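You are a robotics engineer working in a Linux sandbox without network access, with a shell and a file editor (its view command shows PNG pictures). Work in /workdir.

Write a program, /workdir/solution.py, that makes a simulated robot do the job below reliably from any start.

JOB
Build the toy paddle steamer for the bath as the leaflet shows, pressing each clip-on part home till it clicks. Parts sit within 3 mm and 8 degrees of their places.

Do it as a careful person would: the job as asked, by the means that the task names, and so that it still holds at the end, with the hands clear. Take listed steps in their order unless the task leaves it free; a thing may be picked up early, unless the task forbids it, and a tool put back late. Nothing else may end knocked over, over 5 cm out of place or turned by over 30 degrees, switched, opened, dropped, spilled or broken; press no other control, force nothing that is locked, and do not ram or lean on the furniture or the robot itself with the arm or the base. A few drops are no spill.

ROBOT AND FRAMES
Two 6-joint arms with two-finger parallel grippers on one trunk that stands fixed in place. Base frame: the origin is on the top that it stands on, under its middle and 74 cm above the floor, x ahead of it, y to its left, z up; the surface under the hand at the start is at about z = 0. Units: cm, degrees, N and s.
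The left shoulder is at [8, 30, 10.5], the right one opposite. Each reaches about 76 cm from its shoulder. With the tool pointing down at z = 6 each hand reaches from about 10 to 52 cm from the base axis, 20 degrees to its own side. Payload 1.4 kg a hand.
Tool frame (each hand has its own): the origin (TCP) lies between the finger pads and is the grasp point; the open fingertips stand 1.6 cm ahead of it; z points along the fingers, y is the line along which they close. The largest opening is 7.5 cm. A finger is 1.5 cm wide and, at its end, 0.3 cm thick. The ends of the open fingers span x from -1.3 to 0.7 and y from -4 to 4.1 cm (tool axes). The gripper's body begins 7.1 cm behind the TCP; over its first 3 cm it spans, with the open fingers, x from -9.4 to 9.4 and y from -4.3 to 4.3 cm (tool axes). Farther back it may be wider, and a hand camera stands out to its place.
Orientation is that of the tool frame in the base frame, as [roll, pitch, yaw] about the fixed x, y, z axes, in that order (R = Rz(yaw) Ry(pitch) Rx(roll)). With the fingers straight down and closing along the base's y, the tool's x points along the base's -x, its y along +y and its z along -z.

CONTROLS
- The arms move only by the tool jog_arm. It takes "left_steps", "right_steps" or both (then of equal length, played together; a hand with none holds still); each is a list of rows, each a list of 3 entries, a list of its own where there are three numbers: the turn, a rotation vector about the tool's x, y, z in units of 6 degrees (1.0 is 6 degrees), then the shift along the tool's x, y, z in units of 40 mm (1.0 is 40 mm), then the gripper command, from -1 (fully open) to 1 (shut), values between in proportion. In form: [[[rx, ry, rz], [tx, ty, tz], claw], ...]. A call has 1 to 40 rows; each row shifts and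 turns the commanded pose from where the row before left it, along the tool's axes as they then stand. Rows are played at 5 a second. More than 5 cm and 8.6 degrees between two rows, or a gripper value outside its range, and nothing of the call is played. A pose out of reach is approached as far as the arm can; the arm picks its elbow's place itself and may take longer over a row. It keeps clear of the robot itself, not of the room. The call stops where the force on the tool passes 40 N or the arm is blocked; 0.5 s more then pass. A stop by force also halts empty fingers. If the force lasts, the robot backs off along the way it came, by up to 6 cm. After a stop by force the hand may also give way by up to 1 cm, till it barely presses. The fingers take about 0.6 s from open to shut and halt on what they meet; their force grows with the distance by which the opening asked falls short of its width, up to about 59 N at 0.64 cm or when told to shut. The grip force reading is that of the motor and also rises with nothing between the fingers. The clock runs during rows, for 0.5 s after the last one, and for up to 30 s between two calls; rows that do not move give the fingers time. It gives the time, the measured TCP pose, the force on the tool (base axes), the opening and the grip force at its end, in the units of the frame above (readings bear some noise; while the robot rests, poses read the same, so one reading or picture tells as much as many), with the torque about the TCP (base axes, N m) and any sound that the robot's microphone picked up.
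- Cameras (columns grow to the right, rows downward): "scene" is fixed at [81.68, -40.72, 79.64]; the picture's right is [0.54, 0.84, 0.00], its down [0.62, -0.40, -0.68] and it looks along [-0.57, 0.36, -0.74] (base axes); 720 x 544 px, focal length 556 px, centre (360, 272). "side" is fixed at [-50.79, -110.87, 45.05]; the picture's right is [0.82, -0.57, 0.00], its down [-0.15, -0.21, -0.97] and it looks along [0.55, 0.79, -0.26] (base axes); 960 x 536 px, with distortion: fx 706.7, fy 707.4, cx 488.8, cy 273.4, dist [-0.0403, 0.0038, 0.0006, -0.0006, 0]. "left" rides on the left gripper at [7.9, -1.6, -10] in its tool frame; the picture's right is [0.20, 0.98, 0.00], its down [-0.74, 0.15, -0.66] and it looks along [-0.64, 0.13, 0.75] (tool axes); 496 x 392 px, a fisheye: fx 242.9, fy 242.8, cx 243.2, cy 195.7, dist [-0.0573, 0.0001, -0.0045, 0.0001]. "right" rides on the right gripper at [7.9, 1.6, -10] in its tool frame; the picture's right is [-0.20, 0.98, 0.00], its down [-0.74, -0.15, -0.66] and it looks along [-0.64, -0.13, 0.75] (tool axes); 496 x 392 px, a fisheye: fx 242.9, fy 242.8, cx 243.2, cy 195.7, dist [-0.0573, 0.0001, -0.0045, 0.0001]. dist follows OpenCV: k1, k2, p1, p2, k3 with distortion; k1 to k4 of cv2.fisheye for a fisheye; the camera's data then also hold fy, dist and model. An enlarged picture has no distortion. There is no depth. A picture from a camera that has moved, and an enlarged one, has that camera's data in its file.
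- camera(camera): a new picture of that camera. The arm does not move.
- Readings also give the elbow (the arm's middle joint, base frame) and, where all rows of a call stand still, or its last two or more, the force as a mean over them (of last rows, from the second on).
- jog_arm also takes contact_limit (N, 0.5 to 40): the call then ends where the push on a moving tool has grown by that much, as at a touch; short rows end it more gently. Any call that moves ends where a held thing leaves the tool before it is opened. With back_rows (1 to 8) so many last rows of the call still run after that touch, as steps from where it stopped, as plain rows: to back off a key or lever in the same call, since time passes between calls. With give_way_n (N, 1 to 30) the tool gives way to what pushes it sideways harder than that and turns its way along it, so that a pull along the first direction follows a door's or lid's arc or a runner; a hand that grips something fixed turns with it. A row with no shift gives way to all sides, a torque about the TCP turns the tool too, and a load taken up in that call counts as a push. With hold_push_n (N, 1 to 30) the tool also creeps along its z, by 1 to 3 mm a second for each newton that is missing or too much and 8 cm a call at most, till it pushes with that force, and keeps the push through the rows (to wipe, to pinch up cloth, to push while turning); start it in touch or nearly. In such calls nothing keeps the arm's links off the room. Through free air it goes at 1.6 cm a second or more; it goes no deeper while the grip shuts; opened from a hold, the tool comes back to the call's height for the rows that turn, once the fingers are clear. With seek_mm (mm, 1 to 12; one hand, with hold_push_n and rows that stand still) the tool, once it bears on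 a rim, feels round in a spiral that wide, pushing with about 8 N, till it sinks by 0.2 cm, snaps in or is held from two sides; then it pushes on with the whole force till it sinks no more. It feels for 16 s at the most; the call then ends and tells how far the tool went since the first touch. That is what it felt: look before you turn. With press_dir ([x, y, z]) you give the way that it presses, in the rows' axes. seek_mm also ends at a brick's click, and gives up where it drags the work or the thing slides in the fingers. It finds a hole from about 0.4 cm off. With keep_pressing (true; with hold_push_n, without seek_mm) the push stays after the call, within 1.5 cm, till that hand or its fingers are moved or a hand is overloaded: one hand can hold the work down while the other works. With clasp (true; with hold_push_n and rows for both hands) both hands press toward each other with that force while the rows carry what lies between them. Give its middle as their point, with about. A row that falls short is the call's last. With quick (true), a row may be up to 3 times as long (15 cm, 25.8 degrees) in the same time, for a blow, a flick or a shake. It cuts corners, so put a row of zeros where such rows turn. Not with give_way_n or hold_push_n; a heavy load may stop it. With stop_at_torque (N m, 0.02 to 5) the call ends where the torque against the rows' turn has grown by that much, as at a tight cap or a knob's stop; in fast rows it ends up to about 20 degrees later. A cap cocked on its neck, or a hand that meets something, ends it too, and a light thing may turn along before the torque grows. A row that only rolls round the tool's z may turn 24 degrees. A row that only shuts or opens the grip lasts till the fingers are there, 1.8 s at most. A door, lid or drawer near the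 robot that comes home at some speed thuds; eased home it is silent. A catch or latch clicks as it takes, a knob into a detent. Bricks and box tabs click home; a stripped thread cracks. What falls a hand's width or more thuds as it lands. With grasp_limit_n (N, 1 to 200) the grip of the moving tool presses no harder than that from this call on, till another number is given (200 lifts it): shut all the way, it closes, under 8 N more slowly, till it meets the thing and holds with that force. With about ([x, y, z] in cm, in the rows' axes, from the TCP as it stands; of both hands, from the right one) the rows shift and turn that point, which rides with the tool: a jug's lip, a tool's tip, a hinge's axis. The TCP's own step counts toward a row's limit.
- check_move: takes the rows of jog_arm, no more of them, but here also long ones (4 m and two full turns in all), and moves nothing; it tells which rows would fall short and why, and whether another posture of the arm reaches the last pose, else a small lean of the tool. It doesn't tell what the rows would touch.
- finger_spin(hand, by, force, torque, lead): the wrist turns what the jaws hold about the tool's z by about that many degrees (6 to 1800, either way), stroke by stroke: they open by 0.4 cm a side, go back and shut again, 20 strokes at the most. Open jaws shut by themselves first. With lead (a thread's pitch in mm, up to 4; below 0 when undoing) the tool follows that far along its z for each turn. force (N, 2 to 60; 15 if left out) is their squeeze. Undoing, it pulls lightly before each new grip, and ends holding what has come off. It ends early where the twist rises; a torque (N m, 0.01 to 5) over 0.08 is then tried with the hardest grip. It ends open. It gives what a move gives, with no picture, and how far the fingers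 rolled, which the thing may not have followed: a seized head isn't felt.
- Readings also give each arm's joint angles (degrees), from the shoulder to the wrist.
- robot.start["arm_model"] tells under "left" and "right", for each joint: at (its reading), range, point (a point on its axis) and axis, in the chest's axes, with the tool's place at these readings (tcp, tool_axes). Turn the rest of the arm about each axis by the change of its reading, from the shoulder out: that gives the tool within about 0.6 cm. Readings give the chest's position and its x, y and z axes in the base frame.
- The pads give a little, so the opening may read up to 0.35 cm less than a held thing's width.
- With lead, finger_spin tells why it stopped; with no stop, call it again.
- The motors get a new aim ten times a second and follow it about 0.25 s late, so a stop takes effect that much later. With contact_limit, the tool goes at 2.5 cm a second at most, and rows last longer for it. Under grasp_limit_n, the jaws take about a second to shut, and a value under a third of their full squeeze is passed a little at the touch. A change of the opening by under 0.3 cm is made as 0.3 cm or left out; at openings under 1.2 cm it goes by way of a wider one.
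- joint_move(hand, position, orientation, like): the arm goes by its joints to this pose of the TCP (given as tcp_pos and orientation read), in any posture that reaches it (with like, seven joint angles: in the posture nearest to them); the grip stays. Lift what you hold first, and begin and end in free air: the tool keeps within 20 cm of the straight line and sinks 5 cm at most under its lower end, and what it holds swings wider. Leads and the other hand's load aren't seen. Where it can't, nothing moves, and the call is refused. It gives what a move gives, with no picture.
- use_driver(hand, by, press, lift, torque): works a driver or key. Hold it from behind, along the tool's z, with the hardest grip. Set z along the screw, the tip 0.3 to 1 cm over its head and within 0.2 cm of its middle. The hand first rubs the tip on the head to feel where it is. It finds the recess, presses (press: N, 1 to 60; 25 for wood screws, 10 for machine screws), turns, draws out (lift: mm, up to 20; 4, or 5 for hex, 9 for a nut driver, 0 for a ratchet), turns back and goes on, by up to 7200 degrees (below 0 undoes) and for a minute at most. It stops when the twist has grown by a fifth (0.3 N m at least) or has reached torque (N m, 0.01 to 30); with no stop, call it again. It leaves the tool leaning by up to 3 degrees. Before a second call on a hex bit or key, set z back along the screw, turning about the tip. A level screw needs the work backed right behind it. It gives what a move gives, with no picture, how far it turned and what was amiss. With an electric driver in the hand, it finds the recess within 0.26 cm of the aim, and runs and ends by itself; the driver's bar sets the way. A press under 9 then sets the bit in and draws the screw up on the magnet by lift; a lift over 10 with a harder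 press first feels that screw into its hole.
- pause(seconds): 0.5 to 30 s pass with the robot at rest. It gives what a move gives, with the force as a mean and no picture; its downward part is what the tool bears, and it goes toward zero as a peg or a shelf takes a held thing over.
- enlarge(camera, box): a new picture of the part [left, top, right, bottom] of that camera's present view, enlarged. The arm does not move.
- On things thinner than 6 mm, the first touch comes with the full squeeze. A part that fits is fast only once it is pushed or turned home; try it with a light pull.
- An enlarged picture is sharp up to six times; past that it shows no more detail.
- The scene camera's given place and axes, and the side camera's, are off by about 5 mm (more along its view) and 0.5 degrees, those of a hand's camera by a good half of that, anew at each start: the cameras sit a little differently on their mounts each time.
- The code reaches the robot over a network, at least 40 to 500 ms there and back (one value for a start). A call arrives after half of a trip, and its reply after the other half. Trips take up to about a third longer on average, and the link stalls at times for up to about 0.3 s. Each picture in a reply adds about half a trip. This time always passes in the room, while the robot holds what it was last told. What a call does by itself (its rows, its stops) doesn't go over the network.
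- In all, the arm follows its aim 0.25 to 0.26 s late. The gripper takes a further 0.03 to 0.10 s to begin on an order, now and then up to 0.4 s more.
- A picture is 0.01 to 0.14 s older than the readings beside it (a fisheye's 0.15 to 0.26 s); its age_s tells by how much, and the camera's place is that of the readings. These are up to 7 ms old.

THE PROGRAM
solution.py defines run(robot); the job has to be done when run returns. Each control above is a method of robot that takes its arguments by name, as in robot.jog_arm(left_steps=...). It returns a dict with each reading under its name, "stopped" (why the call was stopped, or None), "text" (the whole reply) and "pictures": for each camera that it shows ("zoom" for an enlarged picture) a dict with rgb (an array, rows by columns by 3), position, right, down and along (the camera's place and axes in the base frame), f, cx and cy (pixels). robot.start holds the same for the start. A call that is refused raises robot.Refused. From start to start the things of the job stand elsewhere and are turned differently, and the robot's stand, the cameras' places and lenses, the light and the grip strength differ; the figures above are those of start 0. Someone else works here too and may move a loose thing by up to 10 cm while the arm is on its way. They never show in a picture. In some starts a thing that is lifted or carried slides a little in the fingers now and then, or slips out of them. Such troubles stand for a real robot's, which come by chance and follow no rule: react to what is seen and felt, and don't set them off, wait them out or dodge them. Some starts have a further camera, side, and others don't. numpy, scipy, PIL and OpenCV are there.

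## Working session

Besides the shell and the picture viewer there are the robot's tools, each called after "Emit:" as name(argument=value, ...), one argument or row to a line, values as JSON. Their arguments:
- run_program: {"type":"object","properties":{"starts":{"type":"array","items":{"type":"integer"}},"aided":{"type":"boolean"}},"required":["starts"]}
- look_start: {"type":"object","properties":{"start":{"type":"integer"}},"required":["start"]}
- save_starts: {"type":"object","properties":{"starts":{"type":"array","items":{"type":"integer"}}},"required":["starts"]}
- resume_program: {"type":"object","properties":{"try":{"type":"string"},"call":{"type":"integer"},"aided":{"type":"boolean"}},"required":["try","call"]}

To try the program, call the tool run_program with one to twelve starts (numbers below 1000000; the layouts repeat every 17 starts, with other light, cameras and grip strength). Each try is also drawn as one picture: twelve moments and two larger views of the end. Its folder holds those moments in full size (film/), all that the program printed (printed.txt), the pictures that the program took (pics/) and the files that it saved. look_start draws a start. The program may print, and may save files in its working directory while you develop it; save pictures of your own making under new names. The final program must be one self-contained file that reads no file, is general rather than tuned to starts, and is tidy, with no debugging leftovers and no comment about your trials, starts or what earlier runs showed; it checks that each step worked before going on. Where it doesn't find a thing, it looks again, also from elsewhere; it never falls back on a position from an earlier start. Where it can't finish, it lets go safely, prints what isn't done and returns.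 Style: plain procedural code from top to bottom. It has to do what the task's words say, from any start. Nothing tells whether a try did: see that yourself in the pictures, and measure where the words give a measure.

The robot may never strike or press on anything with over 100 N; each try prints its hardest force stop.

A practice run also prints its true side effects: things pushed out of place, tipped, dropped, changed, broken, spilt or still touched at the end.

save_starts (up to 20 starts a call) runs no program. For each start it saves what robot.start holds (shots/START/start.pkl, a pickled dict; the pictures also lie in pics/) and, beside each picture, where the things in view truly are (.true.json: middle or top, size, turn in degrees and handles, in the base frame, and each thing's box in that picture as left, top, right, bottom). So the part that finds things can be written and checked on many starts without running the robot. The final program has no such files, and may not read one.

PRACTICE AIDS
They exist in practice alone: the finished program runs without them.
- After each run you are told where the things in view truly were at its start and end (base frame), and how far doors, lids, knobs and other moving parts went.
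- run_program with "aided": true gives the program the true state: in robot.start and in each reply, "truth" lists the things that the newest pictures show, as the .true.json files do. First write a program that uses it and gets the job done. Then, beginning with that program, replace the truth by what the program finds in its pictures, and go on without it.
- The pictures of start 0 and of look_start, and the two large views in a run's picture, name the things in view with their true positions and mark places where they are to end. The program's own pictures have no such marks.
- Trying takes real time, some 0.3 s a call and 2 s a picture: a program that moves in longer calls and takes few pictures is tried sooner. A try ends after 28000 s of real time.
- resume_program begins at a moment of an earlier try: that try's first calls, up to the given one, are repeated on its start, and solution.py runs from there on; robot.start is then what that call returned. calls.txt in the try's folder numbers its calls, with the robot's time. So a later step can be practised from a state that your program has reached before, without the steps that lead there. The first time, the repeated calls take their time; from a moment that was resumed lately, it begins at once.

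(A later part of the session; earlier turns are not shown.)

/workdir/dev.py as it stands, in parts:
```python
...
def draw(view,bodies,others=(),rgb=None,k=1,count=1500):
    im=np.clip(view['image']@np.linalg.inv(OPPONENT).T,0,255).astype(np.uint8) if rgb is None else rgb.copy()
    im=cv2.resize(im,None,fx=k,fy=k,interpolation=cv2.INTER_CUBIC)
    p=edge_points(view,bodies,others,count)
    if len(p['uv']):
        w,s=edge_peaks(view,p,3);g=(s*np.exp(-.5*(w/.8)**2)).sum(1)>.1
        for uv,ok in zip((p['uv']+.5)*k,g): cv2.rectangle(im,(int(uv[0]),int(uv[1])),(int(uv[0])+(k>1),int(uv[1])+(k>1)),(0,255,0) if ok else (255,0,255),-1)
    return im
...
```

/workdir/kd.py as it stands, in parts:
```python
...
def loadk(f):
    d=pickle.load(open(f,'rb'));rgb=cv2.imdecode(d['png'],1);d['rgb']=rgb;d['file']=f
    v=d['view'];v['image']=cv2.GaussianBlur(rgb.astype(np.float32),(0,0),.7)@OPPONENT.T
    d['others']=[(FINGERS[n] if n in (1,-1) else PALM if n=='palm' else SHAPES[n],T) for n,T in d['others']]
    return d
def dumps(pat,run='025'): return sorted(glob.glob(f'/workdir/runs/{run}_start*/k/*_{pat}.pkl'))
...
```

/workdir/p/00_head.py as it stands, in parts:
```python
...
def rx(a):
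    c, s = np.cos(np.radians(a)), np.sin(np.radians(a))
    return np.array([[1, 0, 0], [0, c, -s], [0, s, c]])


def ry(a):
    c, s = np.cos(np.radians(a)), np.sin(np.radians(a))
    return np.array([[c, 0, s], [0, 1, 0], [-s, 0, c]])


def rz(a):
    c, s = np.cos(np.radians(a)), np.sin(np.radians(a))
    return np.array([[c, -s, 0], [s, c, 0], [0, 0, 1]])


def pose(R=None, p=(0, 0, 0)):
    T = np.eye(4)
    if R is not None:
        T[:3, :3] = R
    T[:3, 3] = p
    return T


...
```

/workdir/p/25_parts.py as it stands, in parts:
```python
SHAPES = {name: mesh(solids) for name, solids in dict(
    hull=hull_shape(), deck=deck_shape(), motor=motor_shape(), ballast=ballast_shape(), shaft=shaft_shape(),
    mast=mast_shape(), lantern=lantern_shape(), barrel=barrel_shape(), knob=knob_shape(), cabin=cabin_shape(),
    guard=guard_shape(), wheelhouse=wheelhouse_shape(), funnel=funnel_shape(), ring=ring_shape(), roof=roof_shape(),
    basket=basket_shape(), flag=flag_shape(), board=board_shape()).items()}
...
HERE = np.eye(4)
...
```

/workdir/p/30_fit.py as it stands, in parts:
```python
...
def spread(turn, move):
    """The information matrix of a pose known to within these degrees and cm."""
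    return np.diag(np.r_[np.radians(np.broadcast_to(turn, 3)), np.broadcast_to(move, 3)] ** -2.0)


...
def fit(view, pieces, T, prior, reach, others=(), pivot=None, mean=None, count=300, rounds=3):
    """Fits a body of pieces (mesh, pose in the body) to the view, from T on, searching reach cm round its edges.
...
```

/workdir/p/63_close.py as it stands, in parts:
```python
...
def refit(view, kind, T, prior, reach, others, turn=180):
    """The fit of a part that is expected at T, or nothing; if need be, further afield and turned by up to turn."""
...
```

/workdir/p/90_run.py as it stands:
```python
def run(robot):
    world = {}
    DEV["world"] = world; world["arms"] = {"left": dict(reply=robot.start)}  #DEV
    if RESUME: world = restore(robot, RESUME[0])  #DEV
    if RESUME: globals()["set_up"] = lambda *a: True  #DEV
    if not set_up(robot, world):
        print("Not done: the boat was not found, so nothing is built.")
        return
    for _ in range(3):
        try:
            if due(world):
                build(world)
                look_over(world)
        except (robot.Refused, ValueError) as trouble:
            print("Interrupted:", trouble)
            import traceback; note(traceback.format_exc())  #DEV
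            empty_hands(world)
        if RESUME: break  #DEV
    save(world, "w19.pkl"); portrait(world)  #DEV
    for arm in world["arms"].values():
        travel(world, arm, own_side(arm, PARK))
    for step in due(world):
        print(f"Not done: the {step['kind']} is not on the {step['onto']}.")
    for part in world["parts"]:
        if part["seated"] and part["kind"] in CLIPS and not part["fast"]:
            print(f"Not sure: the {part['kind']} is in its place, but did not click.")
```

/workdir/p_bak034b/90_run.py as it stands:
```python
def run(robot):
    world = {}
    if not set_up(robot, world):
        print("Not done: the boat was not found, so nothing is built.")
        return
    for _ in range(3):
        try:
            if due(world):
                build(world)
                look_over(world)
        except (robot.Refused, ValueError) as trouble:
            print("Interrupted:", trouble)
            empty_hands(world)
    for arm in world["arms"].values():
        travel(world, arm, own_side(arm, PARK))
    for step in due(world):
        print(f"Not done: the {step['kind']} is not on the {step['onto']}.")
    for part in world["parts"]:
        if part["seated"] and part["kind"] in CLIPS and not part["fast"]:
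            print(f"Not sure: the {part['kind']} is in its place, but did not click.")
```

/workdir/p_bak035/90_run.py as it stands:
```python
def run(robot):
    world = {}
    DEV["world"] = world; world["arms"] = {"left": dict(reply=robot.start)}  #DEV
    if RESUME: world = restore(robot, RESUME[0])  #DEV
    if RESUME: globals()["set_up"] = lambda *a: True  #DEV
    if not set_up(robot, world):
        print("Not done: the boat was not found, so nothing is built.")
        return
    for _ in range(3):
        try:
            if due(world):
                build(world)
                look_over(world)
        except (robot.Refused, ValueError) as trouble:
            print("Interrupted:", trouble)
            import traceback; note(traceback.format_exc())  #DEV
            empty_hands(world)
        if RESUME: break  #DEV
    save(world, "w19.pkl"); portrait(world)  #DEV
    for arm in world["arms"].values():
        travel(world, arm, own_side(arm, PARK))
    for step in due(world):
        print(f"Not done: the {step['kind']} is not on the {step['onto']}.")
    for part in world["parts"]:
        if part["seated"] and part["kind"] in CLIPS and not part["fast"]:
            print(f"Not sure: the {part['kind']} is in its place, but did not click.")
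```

```bash
cd /workdir; cat kd.py; cat t45.py; cat t47.py; sed -n 55,133p p/20_shapes.py; cat p/75_drag.py
```

```text
from dev import *
def loadk(f):
    d=pickle.load(open(f,'rb'));rgb=cv2.imdecode(d['png'],1);d['rgb']=rgb;d['file']=f
    v=d['view'];v['image']=cv2.GaussianBlur(rgb.astype(np.float32),(0,0),.7)@OPPONENT.T
    d['others']=[(FINGERS[n] if n in (1,-1) else PALM if n=='palm' else SHAPES[n],T) for n,T in d['others']]
    return d
def dumps(pat,run='025'): return sorted(glob.glob(f'/workdir/runs/{run}_start*/k/*_{pat}.pkl'))
def first_after_pick(f):
    n=int(os.path.basename(f)[:3]);p=glob.glob(os.path.dirname(f)+'/%03d_*'%(n-1));return bool(p) and '_at_' in p[0] and p[0].split('_')[-1]==f.split('_')[-1]
from kd import *
def chamfered(c,a=1.29,h=2.385):
    pts=[(i*(a-c*u),j*(a-c*v),h/2+k*(h/2-c*w)) for i in(1,-1) for j in(1,-1) for k in(1,-1) for u,v,w in((0,1,1),(1,0,1),(1,1,0))]
    return mesh([convex(pts,'steel')])
def faces(c,a=1.29,h=2.385):
    s=[box(-a,a,-a,a,0,h,'steel',c)]
    for R,half,(w,t) in ((rx(0),h/2,(a,a)),(rx(180),h/2,(a,a)),(rx(90),a,(a,h/2)),(rx(-90),a,(a,h/2)),(rz(90)@rx(90),a,(a,h/2)),(rz(90)@rx(-90),a,(a,h/2))):
        s.append(put(oblong(2*(w-c*.75),2*(t-c*.75),'white'),pose(R,np.array([0,0,h/2])+R@(0,0,half))))
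    return mesh(s)
M=dict(plain=SHAPES["ballast"],c11=chamfered(.11),c12=chamfered(.12,1.3,2.4),c13=chamfered(.13,1.3,2.4),c14=chamfered(.14,1.31,2.42),c15=chamfered(.15,1.3,2.4))
fs=[f for r in('034','035') for f in dumps('at_ballast',r) if '396' not in f or int(os.path.basename(f)[:3])<60]
print(len(fs))
out={k:[] for k in M};names=[]
for f in fs[::int(sys.argv[1])]:
    d=loadk(f);T=d['expected'];v=d['view']
    k=np.abs(T[2,:3]).argmax();up=T[:3,k]*np.sign(T[2,k]);mid=middle_of('ballast',T)
    if np.degrees(np.arccos(min(up[2],1)))>11: continue
    b=apply(inv(d['boat']),mid)
    if -38<b[0]<37 and -19.6<b[1]<7.6 and not(abs(b[0])<13 and abs(b[1])<5): g=.9
    elif b[0]<-40.7 or b[0]>39.7 or b[1]<-22.3 or b[1]>10.2: g=0
    else: continue
    z=g+(1.19 if k==2 else 1.29);sight=unit(mid-v['T'][:3,3])
    T=nudge(T,np.r_[rotvec(turn_between(up,UP)),sight*(z-mid[2])/sight[2]],mid);names.append(f)
    for n,s in M.items():
        SHAPES['ballast']=s
        r=refit(v,'ballast',T,spread(5,(d['reach'],d['reach'],.3)),d['reach'],d['others'],10)
        if r is None: out[n].append((0,9,9));continue
        out[n].append((r['support'],(middle_of('ballast',r['T'])[2]-z)/-sight[2],np.degrees(np.arccos(min(np.abs(r['T'][2,:3]).max(),1)))))
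pickle.dump((names,out),open('/tmp/o45.pkl','wb'))
for n,o in out.items():
    o=np.array(o);print(n,len(o),'support',np.percentile(o[:,0],[5,50]),'depth',np.percentile(o[:,1],[2,10,50,90,98]),'tilt',np.percentile(o[:,2],[50,90,98]))
bad=np.array([('436' in f or '500' in f) for f in names])
for n,o in out.items():
    o=np.array(o)[~bad];print('rest',n,len(o),'support',np.percentile(o[:,0],[5,50]),'depth',np.percentile(o[:,1],[2,10,50,90,98]),'tilt',np.percentile(o[:,2],[50,90,98]))
for i,f in enumerate(names):
    if out['c13'][i][0]<.5 or abs(out['c13'][i][1])>.7: print(f[14:],[np.round(o[i],2).tolist() for o in out.values()])
# dataset of the square-on ballast views, with the pose that look_at gives under the chamfered model
from kd import *
import dev
exec(open('t45.py').read().split('def faces')[0].split('\n',1)[1])
plain=SHAPES['ballast'];SHAPES['ballast']=chamfered(.11);data=[]
for run in sorted(glob.glob('runs/03[45]_*')):
    w=pickle.load(open(run+'/w01.pkl','rb'));w['ground']=fixed_heights(w)
    sides={int(m[1]):m[2] for l in open(run+'/log.txt') for m in [re.search(r'#(\d+) .*ballast sides (.*)',l)] if m}
    for f in sorted(glob.glob(run+'/k/*_at_ballast.pkl')):
        d=loadk(f)
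        if d['call']+1 not in sides or ('396' in f and d['call']>470): continue
        v=d['view'];reach=.8
        free=refit(v,'ballast',d['expected'],spread(5,(reach,reach,.3)),reach,d['others'])
        if not free: print('none',f);continue
        resting=rested(w,v,'ballast',free,d['others']) or free
        deeper=middle_of('ballast',free['T'])-middle_of('ballast',resting['T'])
        trust=1 if resting['support']>free['support']+.02 else .7*np.exp(-(norm(deeper)/.7)**4)
        T=lifted(w,v,'ballast',shift(*deeper*(1-trust))@resting['T'])
        n=int(os.path.basename(f)[:3]);g=loadk(run+'/k/%03d_at_ballast.pkl'%(n+1))
        data.append(dict(f=f[5:-15],T=T,file=g['file'],log=sides[d['call']+1],logT=g['expected']))
pickle.dump(data,open('/tmp/d47.pkl','wb'));print(len(data))
ims=[]
for i,e in enumerate(data):
    d=loadk(e['file']);v=d['view'];T=e['T'];k=np.abs(T[2,:3]).argmax();n=T[:3,k]*np.sign(T[2,k]);a=T[:3,(k+1)%3];b=np.cross(n,a)
    top=middle_of('ballast',T)+1.24*n;g=np.linspace(-1.6,1.6,160)
    X=top+g[None,:,None]*a-g[:,None,None]*b
    ims.append(label(sample(d['rgb'],project(v,X)),'%d %s'%(i,e['f'][9:12])))
while len(ims)%11: ims.append(ims[0]*0)
cv2.imwrite('v/a.jpg',np.vstack([np.hstack(ims[k:k+11]) for k in range(0,len(ims),11)])[:,:,::-1])
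    blades = [put(box(-2.59, 2.59, inside, outside, -0.1, 0.1, "red"), pose(ry(a))) for a in range(0, 180, 30)]
    return [put(tube, pose(rx(-90)))] + mirrored(put(disc, pose(rx(-90))), *blades)


def mast_shape():
    return [lathe([(0, 1.5), (0.3, 1.5), (0.3, 0), (0.745, 0), (0.745, 1.99), (0.595, 2.45), (0.595, 5.5), (0.345, 5.5),
                   (0.345, 9.11), (0.265, 9.19), (0, 9.19)], "white")]


def lantern_shape():
    return [lathe([(0, 1.4), (0.32, 1.4), (0.32, 0), (0.685, 0), (0.685, 2.08), (0.785, 2.08), (0.785, 3.2),
                   (0.89, 3.2), (0.18, 3.9), (0, 3.9)], ["black"] * 4 + ["cream"] * 2 + ["black"] * 3)]


def barrel_shape():
    half = [(0, 0), (0.765, 0), (0.835, 0.31), (0.855, 0.6), (0.855, 0.795)]
    return [lathe(half + [(r, 2.6 - z) for r, z in half[::-1]],
                  ["brown"] * 3 + ["black", "brown", "black"] + ["brown"] * 3)]


def knob_shape():
    neck, top, corner = 1.38, 2.8, 0.42
    blade = [(i * (1.4 - corner + corner * np.cos(a)), z + j * corner * (np.sin(a) - 1))
             for i in (1, -1) for z, j in ((neck, -1), (top, 1)) for a in np.radians(np.arange(0, 91, 18))]
    return [lathe([(0, 1.2), (0.36, 1.2), (0.36, 0), (0.6, 0), (0.6, neck), (0, neck)], "yellow"),
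            slab(blade, -0.275, 0.275, "yellow")]


def cabin_shape():
    a, b, top = 4.65, 2.45, 2.98
    return ([box(-a, a, -b, b, 0, top, "white"), box(2.26, 3.94, -1.23, 1.23, top, top + 0.7, "white"),
             put(oblong(2 * a - 0.8, 2 * b - 0.8, "none"), pose(rx(180)))]
            + [pin(x, 0, 0.6, top, 4.0, "white", 0.1) for x in (-3.3, -0.3)]
            + twice(*[put(spot(0.43, "glass"), pose(rx(90), (1.7 * k, -b - 0.03, 1.99))) for k in range(-2, 3)]))


def guard_shape():
    arch = [(2.78, 0), (3.0, 0.17), (2.26, 1.16), (1.21, 1.81), (0, 2.04)]
    eye = lathe([(0.29, 0), (0.75, 0), (0.75, 0.78), (0.29, 0.78), (0.29, 0)], "yellow")
    return [slab(arch + [(-x, z) for x, z in arch[:-1]], -1.15, 1.15, "yellow"),
            put(oblong(5.3, 1.9, "none"), pose(rx(180))),
            lathe([(0.9, 1.6), (0.9, 2.08), (0, 2.08)], "yellow"), pin(0, 0, 0.44, 2.08, 2.98, "yellow")
            ] + twice(put(eye, shift(3.9, 0, 0)), box(2.5, 3.4, -0.45, 0.45, 0, 0.57, "yellow"))


def wheelhouse_shape():
    a, b, top = 1.29, 1.69, 2.38
    return ([box(-a, a, -b, b, 0, top, "teal"), pin(0, 0, 0.395, top, 2.99, "teal"),
             put(oblong(1.8, 2.6, "none"), pose(rx(180)))]
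            + twice(put(oblong(1.6, 0.81, "glass"), pose(rx(90), (0, -b - 0.01, 1.59))),
                    put(oblong(2.4, 0.81, "glass"), pose(rz(90) @ rx(90), (a + 0.01, 0, 1.59)))))


def funnel_shape():
    return [lathe([(0.7, 0), (1.0, 0), (1.0, 3.6), (1.045, 3.6), (1.045, 4.6), (0.635, 4.6), (0.635, 3.6),
                   (0.635, 0.07), (0.7, 0)], ["red"] * 2 + ["black"] * 4 + ["red"] * 2)]


def ring_shape():
    return [lathe([(0.675, 0), (1.117, 0), (1.297, 0.196), (1.297, 0.589), (1.117, 0.785), (0.675, 0.785),
                   (0.52, 0.63), (0.52, 0.155), (0.675, 0)], "orange")]


def roof_shape():
    return [lathe([(0, 0.7), (0.45, 0.7), (0.45, 0), (1.79, 0), (1.79, 0.79), (1.07, 1.18), (0.45, 1.43), (0, 1.5)],
                  "red", 32)]


def basket_shape():
    return [lathe([(0.41, 0), (1.045, 0), (1.045, 0.49), (1.14, 0.49), (1.14, 1.495), (0.84, 1.495), (0.84, 0.49),
                   (0.41, 0.49), (0.41, 0)], "black")]


def flag_shape():
    r = 0.695
    return [lathe([(0, 1.2), (0.4, 1.2), (0.4, 0.08), (0.46, 0), (r, 0), (r, 1.1), (r, 1.19), (r, 1.9), (0.595, 2.0),
                   (0, 2.0)], ["purple"] * 5 + ["none"] + ["purple"] * 3),
            slab([(-0.6, 0.5), (-0.6, 1.9), (-2.99, 1.19)], -0.1, 0.1, "purple")]

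# ---------------------------------------------------------------- sliding a part out of a corner

def plan_drag(world, part):
    """A way to slide a part by its top to where it can be taken: arm, tool's pose, point of contact and shift."""
    kind, field = part["kind"], room(world, part)
    points, middle = apply(part["T"], skin(kind)[:400]), middle_of(kind, part["T"])
    apart = norm((points - middle)[:, :2])
    point = np.r_[middle[:2], points[apart < apart.min() + 0.4, 2].max()]
    ground, ways, plans = cv2.erode(field["layers"][..., 0], np.ones((3, 3), np.uint8)), [], []
    for heading in range(0, 360, 30):
        for length in (2.5, 5, 8, 12):
            way = length * world["boat"][:3, :3] @ rz(heading)[:, 0]
            moved = points + np.linspace(0, 1, 25)[:, None, None] * way
            rub = (ground[cells(CORNER, CELLS, moved)] > moved[..., 2] + 0.15).mean(1)
            if rub.max() > rub[0] + 0.02:
                break
            ways.append((take_price(world, dict(part, T=shift(*way) @ part["T"]), field) + 0.1 * length, way))
    for arm in world["arms"].values():
        tools = np.array([pose(R, point - R @ (TIP - np.clip(2.4 * R[2], -0.6, 0.6) * (1, 0, 0)))
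                          for R in pointing(arm, point)])
        for price, way in sorted(ways, key=lambda pair: pair[0])[:12]:
            prices = np.max([hand_prices(arm, field, shift(*share * way) @ tools, np.zeros(len(tools)), 2.5)
                             for share in (0, 0.33, 0.67, 1)], 0)
            plans.append((price + prices.min(), arm, tools[prices.argmin()], point, way))
    return [plan[1:] for plan in sorted(plans, key=lambda plan: plan[0])[:6] if plan[0] < np.inf]


def drag(world, part):
    """Slides a part that can't be taken to a better place, with a fingertip on its top. Tells whether it tried."""
    kind, planned = part["kind"], part["T"]
    for arm, goal, point, way in plan_drag(world, part):
        note("PUSH", kind, arm["hand"], way, "tool z", goal[:3, 2], posture(arm, goal))  #DEV
        make_way(world, arm)
        if not allowed(arm, goal) or not hover(world, arm, goal, 3, 2):
            continue
        look_round(world, arm, point, part)
        for reach in (0.8, 0.3, 0.3):
            look_at(world, arm, part, reach)
            if part["T"] is None or not alike(kind, part["T"], planned, 1.5, 20):
                return True
            off = middle_of(kind, part["T"]) - middle_of(kind, planned)
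            come_down(arm, shift(*off + UP) @ goal)
        jog(arm, [], 0, rest=3)
        if feel_down(arm, shift(*off) @ goal, -1.0, 0.25):
            start, push = tool(arm), 1.5 * unit(way) - 3 * UP
            for done in np.linspace(0, 1, int(norm(way)) + 2)[:, None] * way:
                if not bear(arm, shift(*done) @ start, point + done, push, 0.4) or norm(arm["force"][:2]) > 20:
                    break
                note("      drag", (tool(arm) - start)[:3, 3] - done, arm["force"])  #DEV
            part.update(T=shift(*(tool(arm) - start)[:2, 3], 0) @ part["T"], failed=0)
        rise_by(arm, 4)
        jog(arm, [], 2, rest=2)
        look_at(world, arm, part, 1.5)
        return True
    return False
```

```bash
cd /workdir; cat p/60_grasp.py; cat dev.py
```

```text
# ---------------------------------------------------------------- choosing how to take and turn a part

# Where a part may be pinched: the point, the turn about z of the closing line from y, and the width there.
BITES = dict(
    motor=[((0, 0, z), turn, width) for z in (1.6, 2.3) for turn, width in ((0, 2.8), (90, 3.2))],
    ballast=[((0, 0, 1.19), 0, 2.58)],
    shaft=[((0, 0, 0), 90, 1.7)],
    deck=[((0.4, 0, 1.0), 0, 3.93)],
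    mast=[((0, 0, 4.5), 0, 1.19), ((0, 0, 7.0), 0, 0.69)],
    lantern=[((0, 0, 2.6), 0, 1.7), ((0, 0, 1.4), 0, 1.37)],
    barrel=[((0, 0, 1.29), 0, 1.7), ((0, 0, 1.75), 0, 1.7)],
    knob=[((0, 0, 2.15), 0, 0.55), ((0, 0, 2.09), 90, 2.8), ((0, 0, 0.75), 90, 1.2), ((0, 0, 0.75), 0, 1.2)],
    cabin=[((x, 0, 1.9), 0, 4.9) for x in (-1.5, 0, 1.5)],
    guard=[((0, 0, 1.1), 0, 2.3), ((0, 0, 2.7), 90, 0.88), ((0, 0, 2.7), 0, 0.88)],
    wheelhouse=[((0, 0, 1.3), 0, 3.38), ((0, 0, 1.3), 90, 2.58)],
    funnel=[((0, 0, 2.3), 0, 2.05), ((0, 0, 3.4), 0, 2.09)],
    ring=[((0, 0, 0.39), 0, 2.59)],
    roof=[((0, 0, 0.42), 0, 3.58)],
    basket=[((0, 0, 0.9), 0, 2.28)],
    flag=[((0, 0, 1.1), turn, 1.39) for turn in (0, 30, -30, 45, -45, 60, -60)])

# Where a lying part may also be pinched between its top and its foot: the point and the width there.
END_BITES = dict(guard=((3.9, 0, 0.39), 0.78), funnel=((0, 0, 2.3), 4.6), lantern=((0, 0, 1.95), 3.9),
                 barrel=((0, 0, 1.3), 2.6), knob=((0, 0, 1.4), 2.8), flag=((0, 0, 1.0), 2.0),
                 basket=((0, 0, 0.75), 1.5))

# Points of the finger's pad in the tool's x and z, and how far each lies from the pad's edge.
PADS = ((0, 0.65, 0.62), (0, 1.0, 0.33), (0.28, 1.0, 0.33), (-0.55, 1.0, 0.33), (0.42, 1.14, 0.19), (-0.05, 1.14, 0.19),
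        (-0.62, 1.14, 0.19))
ROOM_TO_TAKE, ROOM_TO_LEAVE = 1.0, 0.6
HOVER, RUN_UP = 0.35, 1.2


@cache
def grasps(kind):
    """The tool's poses in the part's frame, the width that each holds, and a price for being less sure.

    The price also tells how narrowly the closing fingers pass the wider bits of the part.
    """
    bites, found = [(point, rz(turn), width, 0) for point, turn, width in BITES[kind]], []
    if kind in END_BITES:
        bites.append((END_BITES[kind][0], rx(90), END_BITES[kind][1], 1))
    for point, across, width, endwise in bites:
        beside = np.abs((skin(kind) - point) @ across[:, 1]) - width / 2
        wider = skin(kind)[(beside > 0.15) & (beside < 0.6)][:1500]
        for half in (rz(0),) if kind in ROUND and not endwise else (rz(0), rz(180)):
            for a in range(0, 15 if endwise and kind in ROUND else 360, 5):
                R = across @ half @ ry(a) if endwise else half @ across @ ry(a)
                for x, z, inset in PADS:
                    G = pose(R, point - R @ (x, 0, z))
                    u, _, w = (apply(inv(G), wider) - FINGER[0, 0] * UP).T
                    edges = w, u - FINGER[0, 2] + 0.05 * w, 0.78 * (FINGER[0, 1] - u) + 0.62 * w
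                    past = np.max(edges, 0).min(initial=9)
                    if past > 0.05:
                        found.append((G, width, 0.22 / inset + 0.15 / width + 0.08 / past + 0.6 * endwise))
    return tuple(np.array(column) for column in zip(*found))


@cache
def twins(kind):
    """The moves of a part in its own frame that make no difference to it."""
    turns = SYMMETRIES[kind]
    if kind in ROUND:
        turns = [R @ rz(a) for R in turns for a in range(0, 360, 15)]
    middle = SHAPES[kind]["middle"] * (0, 0, 1)
    return np.array([pose(R, middle - R @ middle) for R in turns])


def levelled(kind, T):
    """T, with a part that spins freely spun so that a line to close along is level."""
    if kind == "shaft":
        return T @ pose(ry(np.degrees(np.arctan2(T[2, 0], T[2, 2]))))
    if kind in ROUND:
        return T @ pose(rz(np.degrees(np.arctan2(T[2, 1], T[2, 0]))))
    return T


def crowding(world, tools):
    """How much nearer to the robot's shoulders or trunk the hand is at each pose than it safely may be."""
    shoulders = np.array([frames_of(arm)[0, :3, 3] for arm in world["arms"].values()])
    posts, palm = np.vstack([shoulders, shoulders.mean(0) - (6, 0, 0)]) - 3.5 * UP, tools[:, :3] @ (-3, 0, -8, 1)
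    return np.maximum((16.5, 16.5, 13.5) - norm(palm[:, None] - posts), 0).max(1)


def hand_prices(arm, field, tools, openings, lift):
    """The price of having the hand at each pose and of lifting it from there; infinite where it can't be done."""
    q, prices = posture(arm, tools), np.full(len(tools), np.inf)
    k = np.flatnonzero(leeway(arm, q) > 1)
    free = np.minimum(leeway(arm, q[k]), leeway(arm, posture(arm, shift(0, 0, lift) @ tools[k])))
    fits = (free > 1) & (hand_clearance(field, tools[k], openings[k], HAND[:16]) > 0.04)
    k, free = k[fits], free[fits]
    gap = np.minimum(hand_clearance(field, tools[k], openings[k]), arm_clearance(field, frames_of(arm, q[k])))
    k, free, gap = k[gap > 0.04], free[gap > 0.04], gap[gap > 0.04]
    far = np.maximum(norm(tools[k, :2, 3] - arm["shoulder"][:2, 3]) - 40, 0)
    prices[k] = (0.06 / gap + 2.5 / (free + 2) + 0.004 * far ** 2 + 0.4 * (1 + tools[k, 2, 2])
                 + 0.15 * crowding(arm["world"], tools[k]) ** 2)
    return prices


def seating_prices(arm, tools, point):
    """What is added where a part is to be seated at the point: for a low view, and for a push that bends the wrist."""
    sight = unit(point - (tools @ mount(arm))[:, :3, 3])
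    lever = jacobian(arm, np.tile(point, (len(tools), 1)), posture(arm, tools))[:, 2, 3:]
    return 2.5 * (1 + sight[:, 2]) ** 2 + (lever ** 2).sum(1) / 200


def grip_prices(world, field, kind, poses, step=None):
    """For poses of a part that differ only in place and heading: the price of each grasp with each hand.

    With a step, the poses are on its seat. Gives the prices and the twins that they hold for, by pose, hand and grasp.
    """
    G, width, price = grasps(kind)
    lift, spare = (step["entry"] + HOVER + RUN_UP, ROOM_TO_LEAVE) if step else (2.0, ROOM_TO_TAKE)
    T = (poses[0] @ twins(kind))[:, None] @ G
    twin, g = np.nonzero((T[..., 2, 2] < -0.2) & (np.abs(T[..., 2, 1]) < 0.6))
    T = T[twin, g]
    floor = -99 if step or len(poses) == 1 else apply(poses[0], SHAPES[kind]["V"])[:, 2].min()
    own = hand_clearance(own_field(kind, poses[0], floor), T, width[g] + ROOM_TO_TAKE)
    twin, g, T, own = (a[own > 0.03] for a in (twin, g, T, own))
    base = price[g] * (1.5 if step else 1) + (T[:, 2, 1] / 0.45) ** 2 + 0.02 / own
    prices, best = np.full((len(poses), 2, len(G)), np.inf, np.float32), np.zeros((len(poses), 2, len(G)), np.int8)
    for s, P in enumerate(poses):
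        tools = P @ inv(poses[0]) @ T
        for h, arm in enumerate(world["arms"].values()):
            total = base + hand_prices(arm, field, tools, width[g] + spare, lift)
            order = np.flatnonzero(total < np.inf)
            if step:
                total[order] += seating_prices(arm, tools[order], P[:3, 3])
            order = order[np.argsort(-total[order])]
            prices[s, h, g[order]], best[s, h, g[order]] = total[order], twin[order]
    return prices, best


# The directions in a part's frame that point up when it lies on its side.
LYING = dict(knob=[(0, 1, -0.225)], flag=[(0.204, 1, 0), (0.204, -1, 0)], lantern=[(1, 0, 0.065)],
             wheelhouse=[(0, 1, 0), (1, 0, 0)], cabin=[(0, 1, 0), (0, -1, 0)], guard=[(0, 1, 0)], motor=[(0, 1, 0)],
             shaft=[], deck=[], ring=[])


def rest_at(kind, R):
    """The pose, turned like this, in which a part touches a flat top at z = 0 over the origin."""
    return pose(R, -np.r_[(R @ (SHAPES[kind]["middle"] * UP))[:2], (SHAPES[kind]["V"] @ R[2]).min()])


def rests(kind):
    """The ways in which a part can stand or lie on a flat top: upright first."""
    return [levelled(kind, rest_at(kind, turn_between(unit(up), UP))) for up in [UP] + LYING.get(kind, [(1, 0, 0)])]


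def free_spots(world, field, kind, shunned, number=9):
    """Flat, empty places on the board or the table where a part can be set down, spread well apart and from a point."""
    ring = RINGS[min(np.searchsorted(RINGS * CELL, SHAPES[kind]["radius"] + 1.2), len(RINGS) - 1)]
    high = field["layers"][..., list(RINGS).index(ring)]
    low = cv2.erode(world["ground"], np.ones((2 * ring + 1, 2 * ring + 1), np.uint8))
    tall = cv2.distanceTransform((field["layers"][..., 0] < 1.8).astype(np.uint8), cv2.DIST_L2, 3) * CELL
    i, j = (5 * a for a in np.nonzero(((high - low < 0.02) & (high < 1))[::5, ::5]))
    spots = np.c_[CORNER + CELL * (np.c_[i, j] + 0.5), high[i, j]]
    reach = np.array([norm(spots[:, :2] - arm["shoulder"][:2, 3]) for arm in world["arms"].values()]).min(0)
    worth = np.minimum(tall[i, j], 7) - 0.25 * np.abs(reach - 34) + 2 * spots[:, 2]
    worth[(spots[:, 0] < 12) | (spots[:, 0] > 52) | (np.abs(apply(inv(world["boat"]), spots)[:, 0]) > 37)] = -99
    worth[tall[i, j] < SHAPES[kind]["radius"] + 1] = -99
    if shunned is not None:
        worth[norm(spots - shunned) < 12] = -99
    chosen = []
    while len(chosen) < number and len(worth) and worth.max() > -50:
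        chosen.append(spots[worth.argmax()])
        worth[norm(spots - chosen[-1]) < 8] = -99
    return chosen


def near_spots(world, part, step):
    """Poses of a part as it lies, shifted and turned a little so that it is clear of all that is there at its step."""
    kind, field = part["kind"], room(world, part, step)
    poses = [nudge(part["T"], np.r_[0, 0, np.radians(turn), length * rz(heading)[:, 0]], middle_of(kind, part["T"]))
             for length in (2, 4) for turn in (0, -15, 15) for heading in range(0, 360, 45)]
    return [T for T in poses if clearance(field, apply(T, skin(kind)[:3000]) + 1.3 * UP, 0) > 0.9][:8]


def stopovers(world, field, part, step, aside):
    """Yields groups of poses in which a part may be let go on its way, each with the step if they are on its pin."""
    kind = part["kind"]
    full = 360 // min(len(SYMMETRIES[kind]), 2)
    if kind in ("knob", "flag") and not aside:
        yield [seat_of(world, step) @ pose(rz(a)) for a in range(15, full, 15)], step
    spots = free_spots(world, field, kind, middle_of(kind, part["T"]) if aside else None)
    for k, rest in enumerate(rests(kind) if spots else ()):
        headings = range(0, 360, 20) if k else (0, 7) if kind in ROUND else range(0, full, 20)
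        yield [pose(rz(a), spot) @ rest for spot in spots for a in headings], None
    near = near_spots(world, part, step) if aside and not spots else []
    if near:
        yield near, None


def plan_move(world, part, step, aside=False):
    """The first move of the cheapest way to get a part to its seat, with stopovers where they help; or nothing.

    With aside, the part is only to be put out of the way, ready for its step. As a last resort, a part that leans is
    set down as it is, to fall flat.
    """
    kind, field = part["kind"], room(world, part)
    ends, steps, start = [seat_of(world, step)], [step], levelled(kind, part["T"])
    (take,), (taken,) = grip_prices(world, field, kind, [start])
    prices, placed = grip_prices(world, room(world, part, step) if aside else field, kind, ends, step)
    take, first = take + part["failed"], prices + (np.inf if aside else 0)
    if np.isinf(take.min()) or np.isinf(prices.min()):
        return None
    for poses, on_pin in stopovers(world, field, part, step, aside):
        if (take + first).min() < (5 if len(ends) == 1 else 11):
            break
        ends, steps = ends + poses, steps + [on_pin] * len(poses)
        prices, placed = (np.concatenate(both) for both in
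                          zip((prices, placed), grip_prices(world, field, kind, poses, on_pin)))
        first = np.concatenate([prices[:1], prices[1:] + np.inf])
        for _ in range(3):
            first[1:] = prices[1:] + 0.5 + (prices[1:] + first.min(0)).min((1, 2), keepdims=True)
        first[0] += np.inf if aside else 0
    poses = [pose(rz(a), spot) @ rest_at(kind, start[:3, :3]) for a in range(0, 360, 30)
             for spot in (free_spots(world, field, kind, None, 3) if np.isinf((take + first).min()) else ())]
    if poses and part["moves"] < 5:
        ends, steps = poses, [None] * len(poses)
        prices, placed = grip_prices(world, field, kind, poses)
        first = prices + 20
    total = take + first
    s, h, g = np.unravel_index(total.argmin(), total.shape)
    if np.isinf(total[s, h, g]):
        return None
    note("plan", kind, "take %.2f (best %.2f) put %.2f total %.2f (seat best %.2f)" % (take[h, g], take.min(), prices[s, h, g], total[s, h, g], prices[0].min()), "h", h, "g", g, grasps(kind)[1][g], "end", s + 999 * (steps[0] is None), len(ends), ends[s][:3, 3], ends[s][2, 2])  #DEV
    twin, arms = twins(kind)[placed[s, h, g]], list(world["arms"].values())
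    return dict(part=part, arms=arms, arm=arms[h], number=g, grasp=twin @ grasps(kind)[0][g], width=grasps(kind)[1][g],
                start=start @ twins(kind)[taken[h, g]] @ inv(twin), end=ends[s], step=steps[s],
                last=s == 0 and steps[s] is step, price=total[s, h, g])


def seat_of(world, step):
    """The pose in which the step's part is home."""
    return world["boat"] @ shift(*step["seat"])


def take_price(world, part, field):
    return grip_prices(world, field, part["kind"], [levelled(part["kind"], part["T"])])[0].min()


# dev loader: from dev import *
import sys,glob,pickle,json,time,re,os
sys.path.insert(0,'/workdir/src')
for _f in sorted(glob.glob('/workdir/p/[0-9]*.py')): exec(compile(open(_f).read(),_f,'exec'))
from util import load,mosaic,crop,sheet,ortho,proj,back
def note(*a):
    if DEV.get('verbose'): print(*a)
DEV['show']=False
def draw(view,bodies,others=(),rgb=None,k=1,count=1500):
    im=np.clip(view['image']@np.linalg.inv(OPPONENT).T,0,255).astype(np.uint8) if rgb is None else rgb.copy()
    im=cv2.resize(im,None,fx=k,fy=k,interpolation=cv2.INTER_CUBIC)
    p=edge_points(view,bodies,others,count)
    if len(p['uv']):
        w,s=edge_peaks(view,p,3);g=(s*np.exp(-.5*(w/.8)**2)).sum(1)>.1
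        for uv,ok in zip((p['uv']+.5)*k,g): cv2.rectangle(im,(int(uv[0]),int(uv[1])),(int(uv[0])+(k>1),int(uv[1])+(k>1)),(0,255,0) if ok else (255,0,255),-1)
    return im
def label(im,t):
    im=np.ascontiguousarray(im);cv2.putText(im,t,(3,14),0,.45,(0,0,0),3);cv2.putText(im,t,(3,14),0,.45,(255,255,0),1);return im
def logs(ss=(0,1,4,7,10,12)): return {s:pickle.load(open(f'/workdir/runs/007_start{s}/log.pkl','rb')) for s in ss}
```

```bash
cd /workdir; cat > t50.py <<'EOF'
from kd import *
kind=sys.argv[1]; turn={'z':rz(180),'x':rx(180),'y':ry(180)}[sys.argv[2]]
shape=SHAPES[kind];m=shape['middle']*np.array([0,0,1]) if sys.argv[2]=='z' else shape['middle']
for pat in sys.argv[3].split(','):
  rows=[]
  for f in [f for r in('034','035') for f in dumps(pat+'_'+kind,r)][::int(sys.argv[4]) if len(sys.argv)>4 else 1]:
    d=loadk(f);v=d['view'];reach=d.get('reach',.4);prior=spread(5,(reach,reach,.3))
    r=refit(v,kind,d['expected'],prior,reach,d['others'])
    if not r: rows.append((f,0,0));continue
    T=r['T']@pose(turn,m-turn@m)
    a=fit(v,[(shape,HERE)],T,prior,.15,d['others'],count=500)
    a=fit(v,[(shape,HERE)],a['T'],prior*.5,.06,d['others'],count=500,rounds=2)
    rows.append((f,r['support'],a['support']))
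  x=np.array([r[1]-r[2] for r in rows if r[1]])
  print(pat,kind,len(rows),'lead pct',np.percentile(x,[0,2,10,50,90]))
  for f,s,a in rows:
    if s-a<0.05: print('  ',f[14:],'%.2f flipped %.2f'%(s,a))
EOF
time python t50.py cabin z at,hand,on
```

```text
at cabin 58 lead pct [-0.2  -0.18  0.11  0.15  0.17]
   035_start359/k/090_at_cabin.pkl 0.00 flipped 0.00
   035_start377/k/072_at_cabin.pkl 0.64 flipped 0.81
   035_start377/k/073_at_cabin.pkl 0.63 flipped 0.79
   035_start377/k/081_at_cabin.pkl 0.63 flipped 0.81
   035_start377/k/082_at_cabin.pkl 0.59 flipped 0.80
hand cabin 82 lead pct [-0.19 -0.18 -0.03  0.16  0.18]
   035_start377/k/074_hand_cabin.pkl 0.64 flipped 0.81
   035_start377/k/075_hand_cabin.pkl 0.63 flipped 0.82
   035_start377/k/076_hand_cabin.pkl 0.60 flipped 0.78
   035_start377/k/077_hand_cabin.pkl 0.61 flipped 0.79
   035_start377/k/083_hand_cabin.pkl 0.61 flipped 0.79
   035_start377/k/084_hand_cabin.pkl 0.00 flipped 0.00
   035_start377/k/085_hand_cabin.pkl 0.54 flipped 0.59
   035_start377/k/087_hand_cabin.pkl 0.53 flipped 0.55
   035_start377/k/088_hand_cabin.pkl 0.47 flipped 0.49
   035_start377/k/089_hand_cabin.pkl 0.51 flipped 0.53
   035_start377/k/090_hand_cabin.pkl 0.51 flipped 0.55
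   035_start377/k/091_hand_cabin.pkl 0.48 flipped 0.53
   035_start377/k/092_hand_cabin.pkl 0.52 flipped 0.51
on cabin 27 lead pct [-0.22 -0.19 -0.11  0.17  0.18]
   035_start377/k/078_on_cabin.pkl 0.64 flipped 0.81
   035_start377/k/079_on_cabin.pkl 0.66 flipped 0.76
   035_start377/k/080_on_cabin.pkl 0.68 flipped 0.80
   035_start377/k/093_on_cabin.pkl 0.59 flipped 0.80
   035_start377/k/094_on_cabin.pkl 0.68 flipped 0.79
   035_start377/k/095_on_cabin.pkl 0.71 flipped 0.80
real	0m36.838s
user	0m35.966s
sys	0m0.538s
```

```bash
cd /workdir; (for a in "flag x" "basket x" "wheelhouse x" "wheelhouse y"; do python t50.py $a at; done > /tmp/a1.txt &  for a in "motor x" "motor y" "deck z" "lantern x" "roof x" ; do python t50.py $a at; done > /tmp/a2.txt; wait); cat /tmp/a1.txt /tmp/a2.txt
```

```text
at flag 223 lead pct [-0.    0.13  0.25  0.39  0.46]
   034_start123/k/023_at_flag.pkl 0.86 flipped 0.87
   035_start396/k/075_at_flag.pkl 0.00 flipped 0.00
at basket 85 lead pct [-0.04 -0.04  0.26  0.34  0.39]
   034_start301/k/183_at_basket.pkl 0.67 flipped 0.71
   034_start301/k/184_at_basket.pkl 0.73 flipped 0.77
   034_start301/k/185_at_basket.pkl 0.65 flipped 0.69
   034_start301/k/186_at_basket.pkl 0.70 flipped 0.74
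   034_start301/k/187_at_basket.pkl 0.49 flipped 0.53
   034_start301/k/188_at_basket.pkl 0.53 flipped 0.51
   034_start301/k/189_at_basket.pkl 0.00 flipped 0.00
at wheelhouse 65 lead pct [0.18 0.23 0.29 0.37 0.43]
   035_start541/k/109_at_wheelhouse.pkl 0.00 flipped 0.00
at wheelhouse 65 lead pct [0.18 0.23 0.29 0.37 0.43]
   035_start541/k/109_at_wheelhouse.pkl 0.00 flipped 0.00
at motor 80 lead pct [0.18 0.26 0.35 0.43 0.5 ]
   035_start396/k/066_at_motor.pkl 0.00 flipped 0.00
at motor 80 lead pct [0.19 0.26 0.36 0.43 0.49]
   035_start396/k/066_at_motor.pkl 0.00 flipped 0.00
at deck 77 lead pct [0.24 0.32 0.36 0.43 0.49]
at lantern 84 lead pct [0.15 0.25 0.3  0.47 0.55]
at roof 69 lead pct [0.07 0.12 0.36 0.43 0.49]
   035_start482/k/138_at_roof.pkl 0.00 flipped 0.00
```

```bash
cd /workdir; cat > t51.py <<'EOF'
import cv2,glob,numpy as np,sys,os
ims=[]
for r in sorted(glob.glob(f'runs/{sys.argv[1]}_*'),key=lambda r:int(r.split('start')[1])):
    f=r+'/end_right.jpg'
    if not os.path.exists(f): f=r+'/end_left.jpg'
    if not os.path.exists(f): continue
    im=cv2.imread(f);h,w=im.shape[:2];im=cv2.resize(im,(500,500*h//w))[60:420]
    cv2.putText(im,r[5:],(3,14),0,.5,(0,0,0),3);cv2.putText(im,r[5:],(3,14),0,.5,(0,255,255),1);ims.append(im)
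while len(ims)%4: ims.append(ims[0]*0)
cv2.imwrite('v/a.jpg',np.vstack([np.hstack(ims[k:k+4]) for k in range(0,len(ims),4)]))
EOF
python t51.py 035
```

```text
(no output)
```

View /workdir/v/a.jpg

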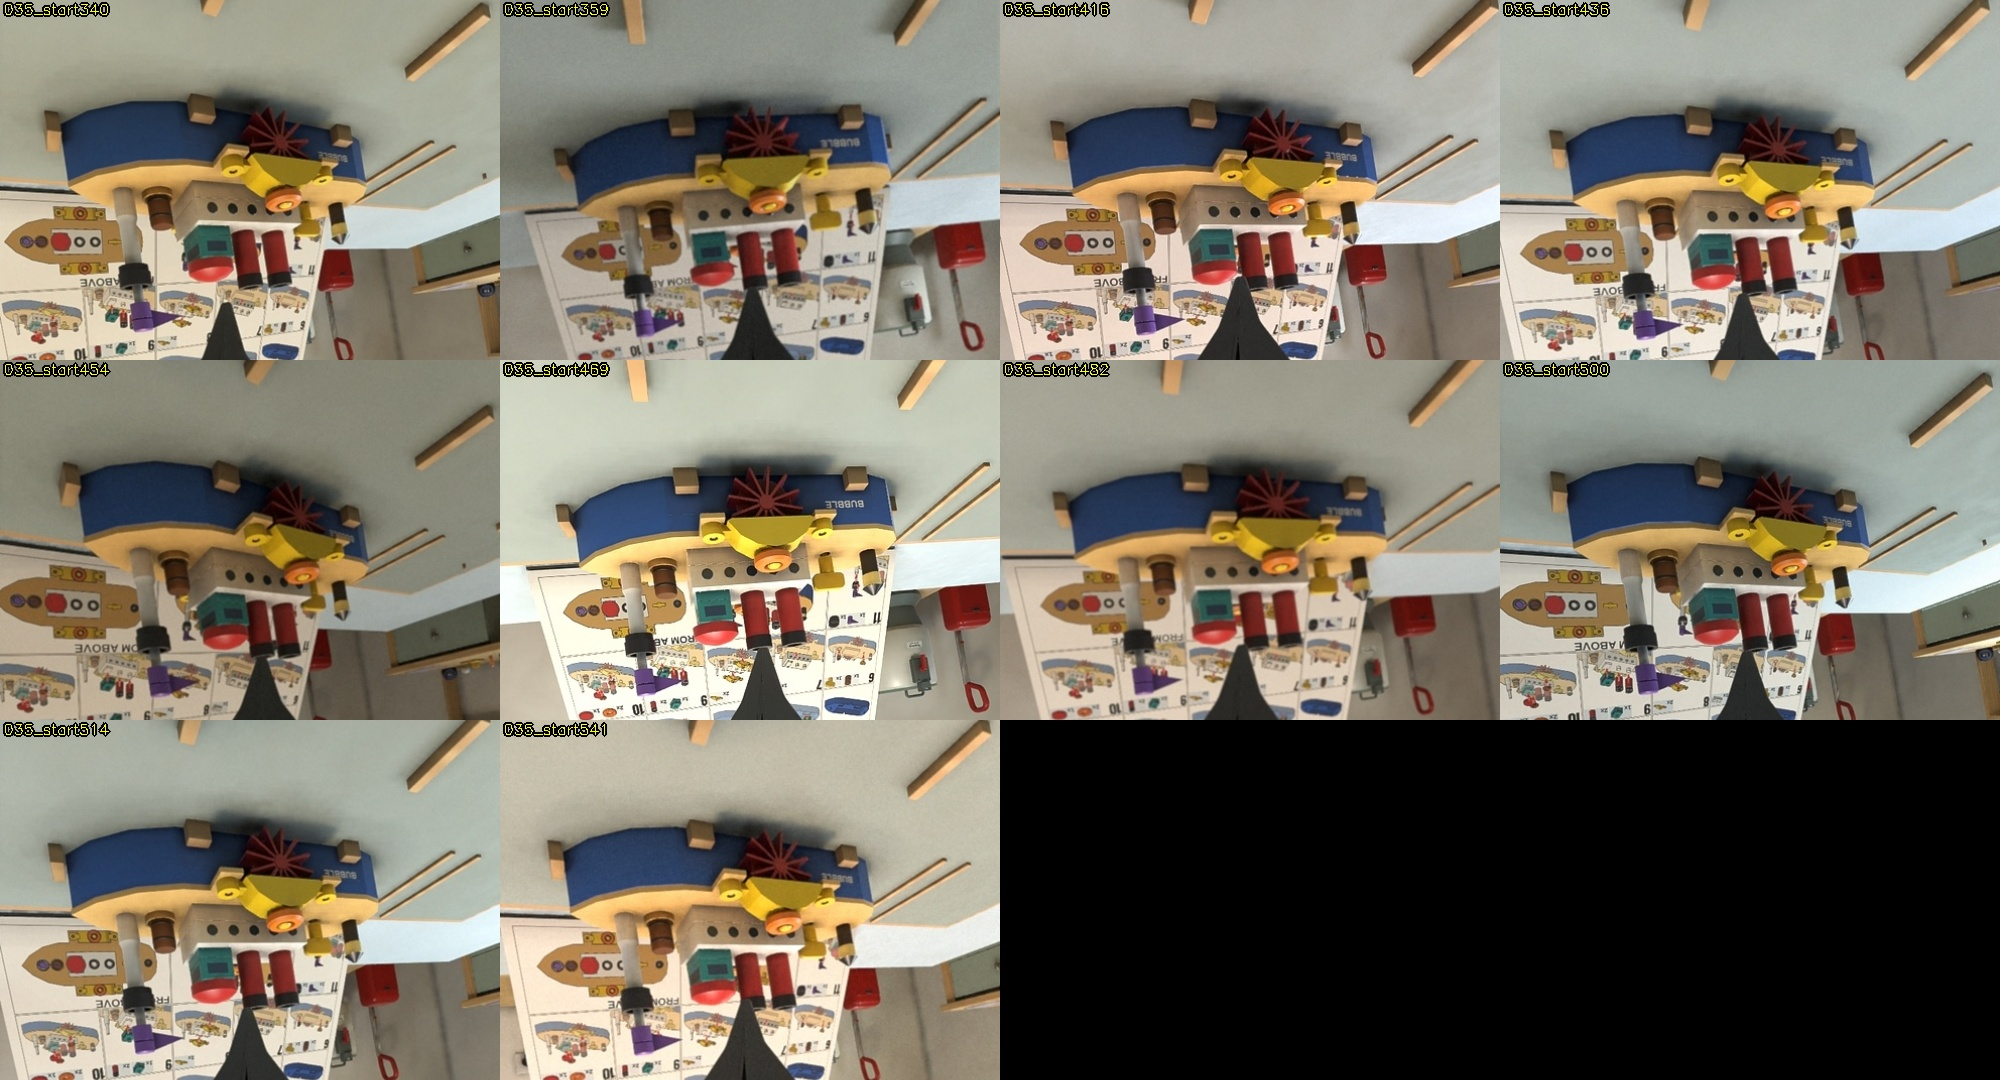

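```bash
cd /workdir; cat > t52.py <<'EOF'
from kd import *
ims=[]
for f in ['runs/034_start301/k/183_at_basket.pkl','runs/034_start301/k/184_at_basket.pkl','runs/034_start301/k/186_at_basket.pkl','runs/034_start123/k/023_at_flag.pkl']:
    d=loadk(f);ims.append(cv2.resize(d['rgb'],(400,400)));ims.append(cv2.resize(draw(d['view'],[(SHAPES[d['kind']],d['expected'])],d['others'],d['rgb']),(400,400)))
cv2.imwrite('v/a.jpg',np.vstack([np.hstack(ims[:4]),np.hstack(ims[4:])])[:,:,::-1])
EOF
python t52.py; cat rep.py; cat build.py
```

```text
import re
def setfn(text,file='/workdir/p/20_shapes.py'):
    s=open(file).read()
    for t in re.split(r'\n\n\n(?=def )',text.strip('\n')):
        fn=re.match(r'def (\w+)\(',t).group(1);m=re.search(r'^def '+fn+r'\(',s,re.M)
        if m is None: s=s.rstrip('\n')+'\n\n\n'+t+'\n\n\n';continue
        a=m.start();b=s.find('\n\n\n',a);b=len(s.rstrip('\n')) if b<0 else b
        s=s[:a]+t+s[b:]
    open(file,'w').write(s.rstrip('\n')+'\n\n\n')
def sub(file,a,b,n=1):
    file='/workdir/'+file;s=open(file).read();assert s.count(a)>=1,('missing',a);assert n==0 or s.count(a)==n,(s.count(a),a);open(file,'w').write(s.replace(a,b))
import sys,glob,re
# build.py dev [main file] | final
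dev=sys.argv[1]=='dev';out=''
files=[f for f in sorted(glob.glob('/workdir/p/[0-8]*.py')) if dev or 'dev' not in f]+[sys.argv[2] if len(sys.argv)>2 else '/workdir/p/90_run.py']
for f in files:
    s=open(f).read().rstrip('\n')+'\n\n\n'
    if not dev: s=''.join(l for l in s.splitlines(True) if '#DEV' not in l)
    out+=s
import os
if dev: out+='RESUME = %r\n'%(eval(os.environ.get('RES','None')),)
if dev: out+='''_run = run


def run(robot):
    import traceback
    try:
        _run(Spy(robot))
    except Exception:
        note(traceback.format_exc());print("CRASH", traceback.format_exc().splitlines()[-1])
'''
out=out.rstrip('\n')+'\n';compile(out,'solution.py','exec');open('/workdir/solution.py','w').write(out);print(len(out.splitlines()),'lines')
exec(open('/workdir/lint.py').read())
```

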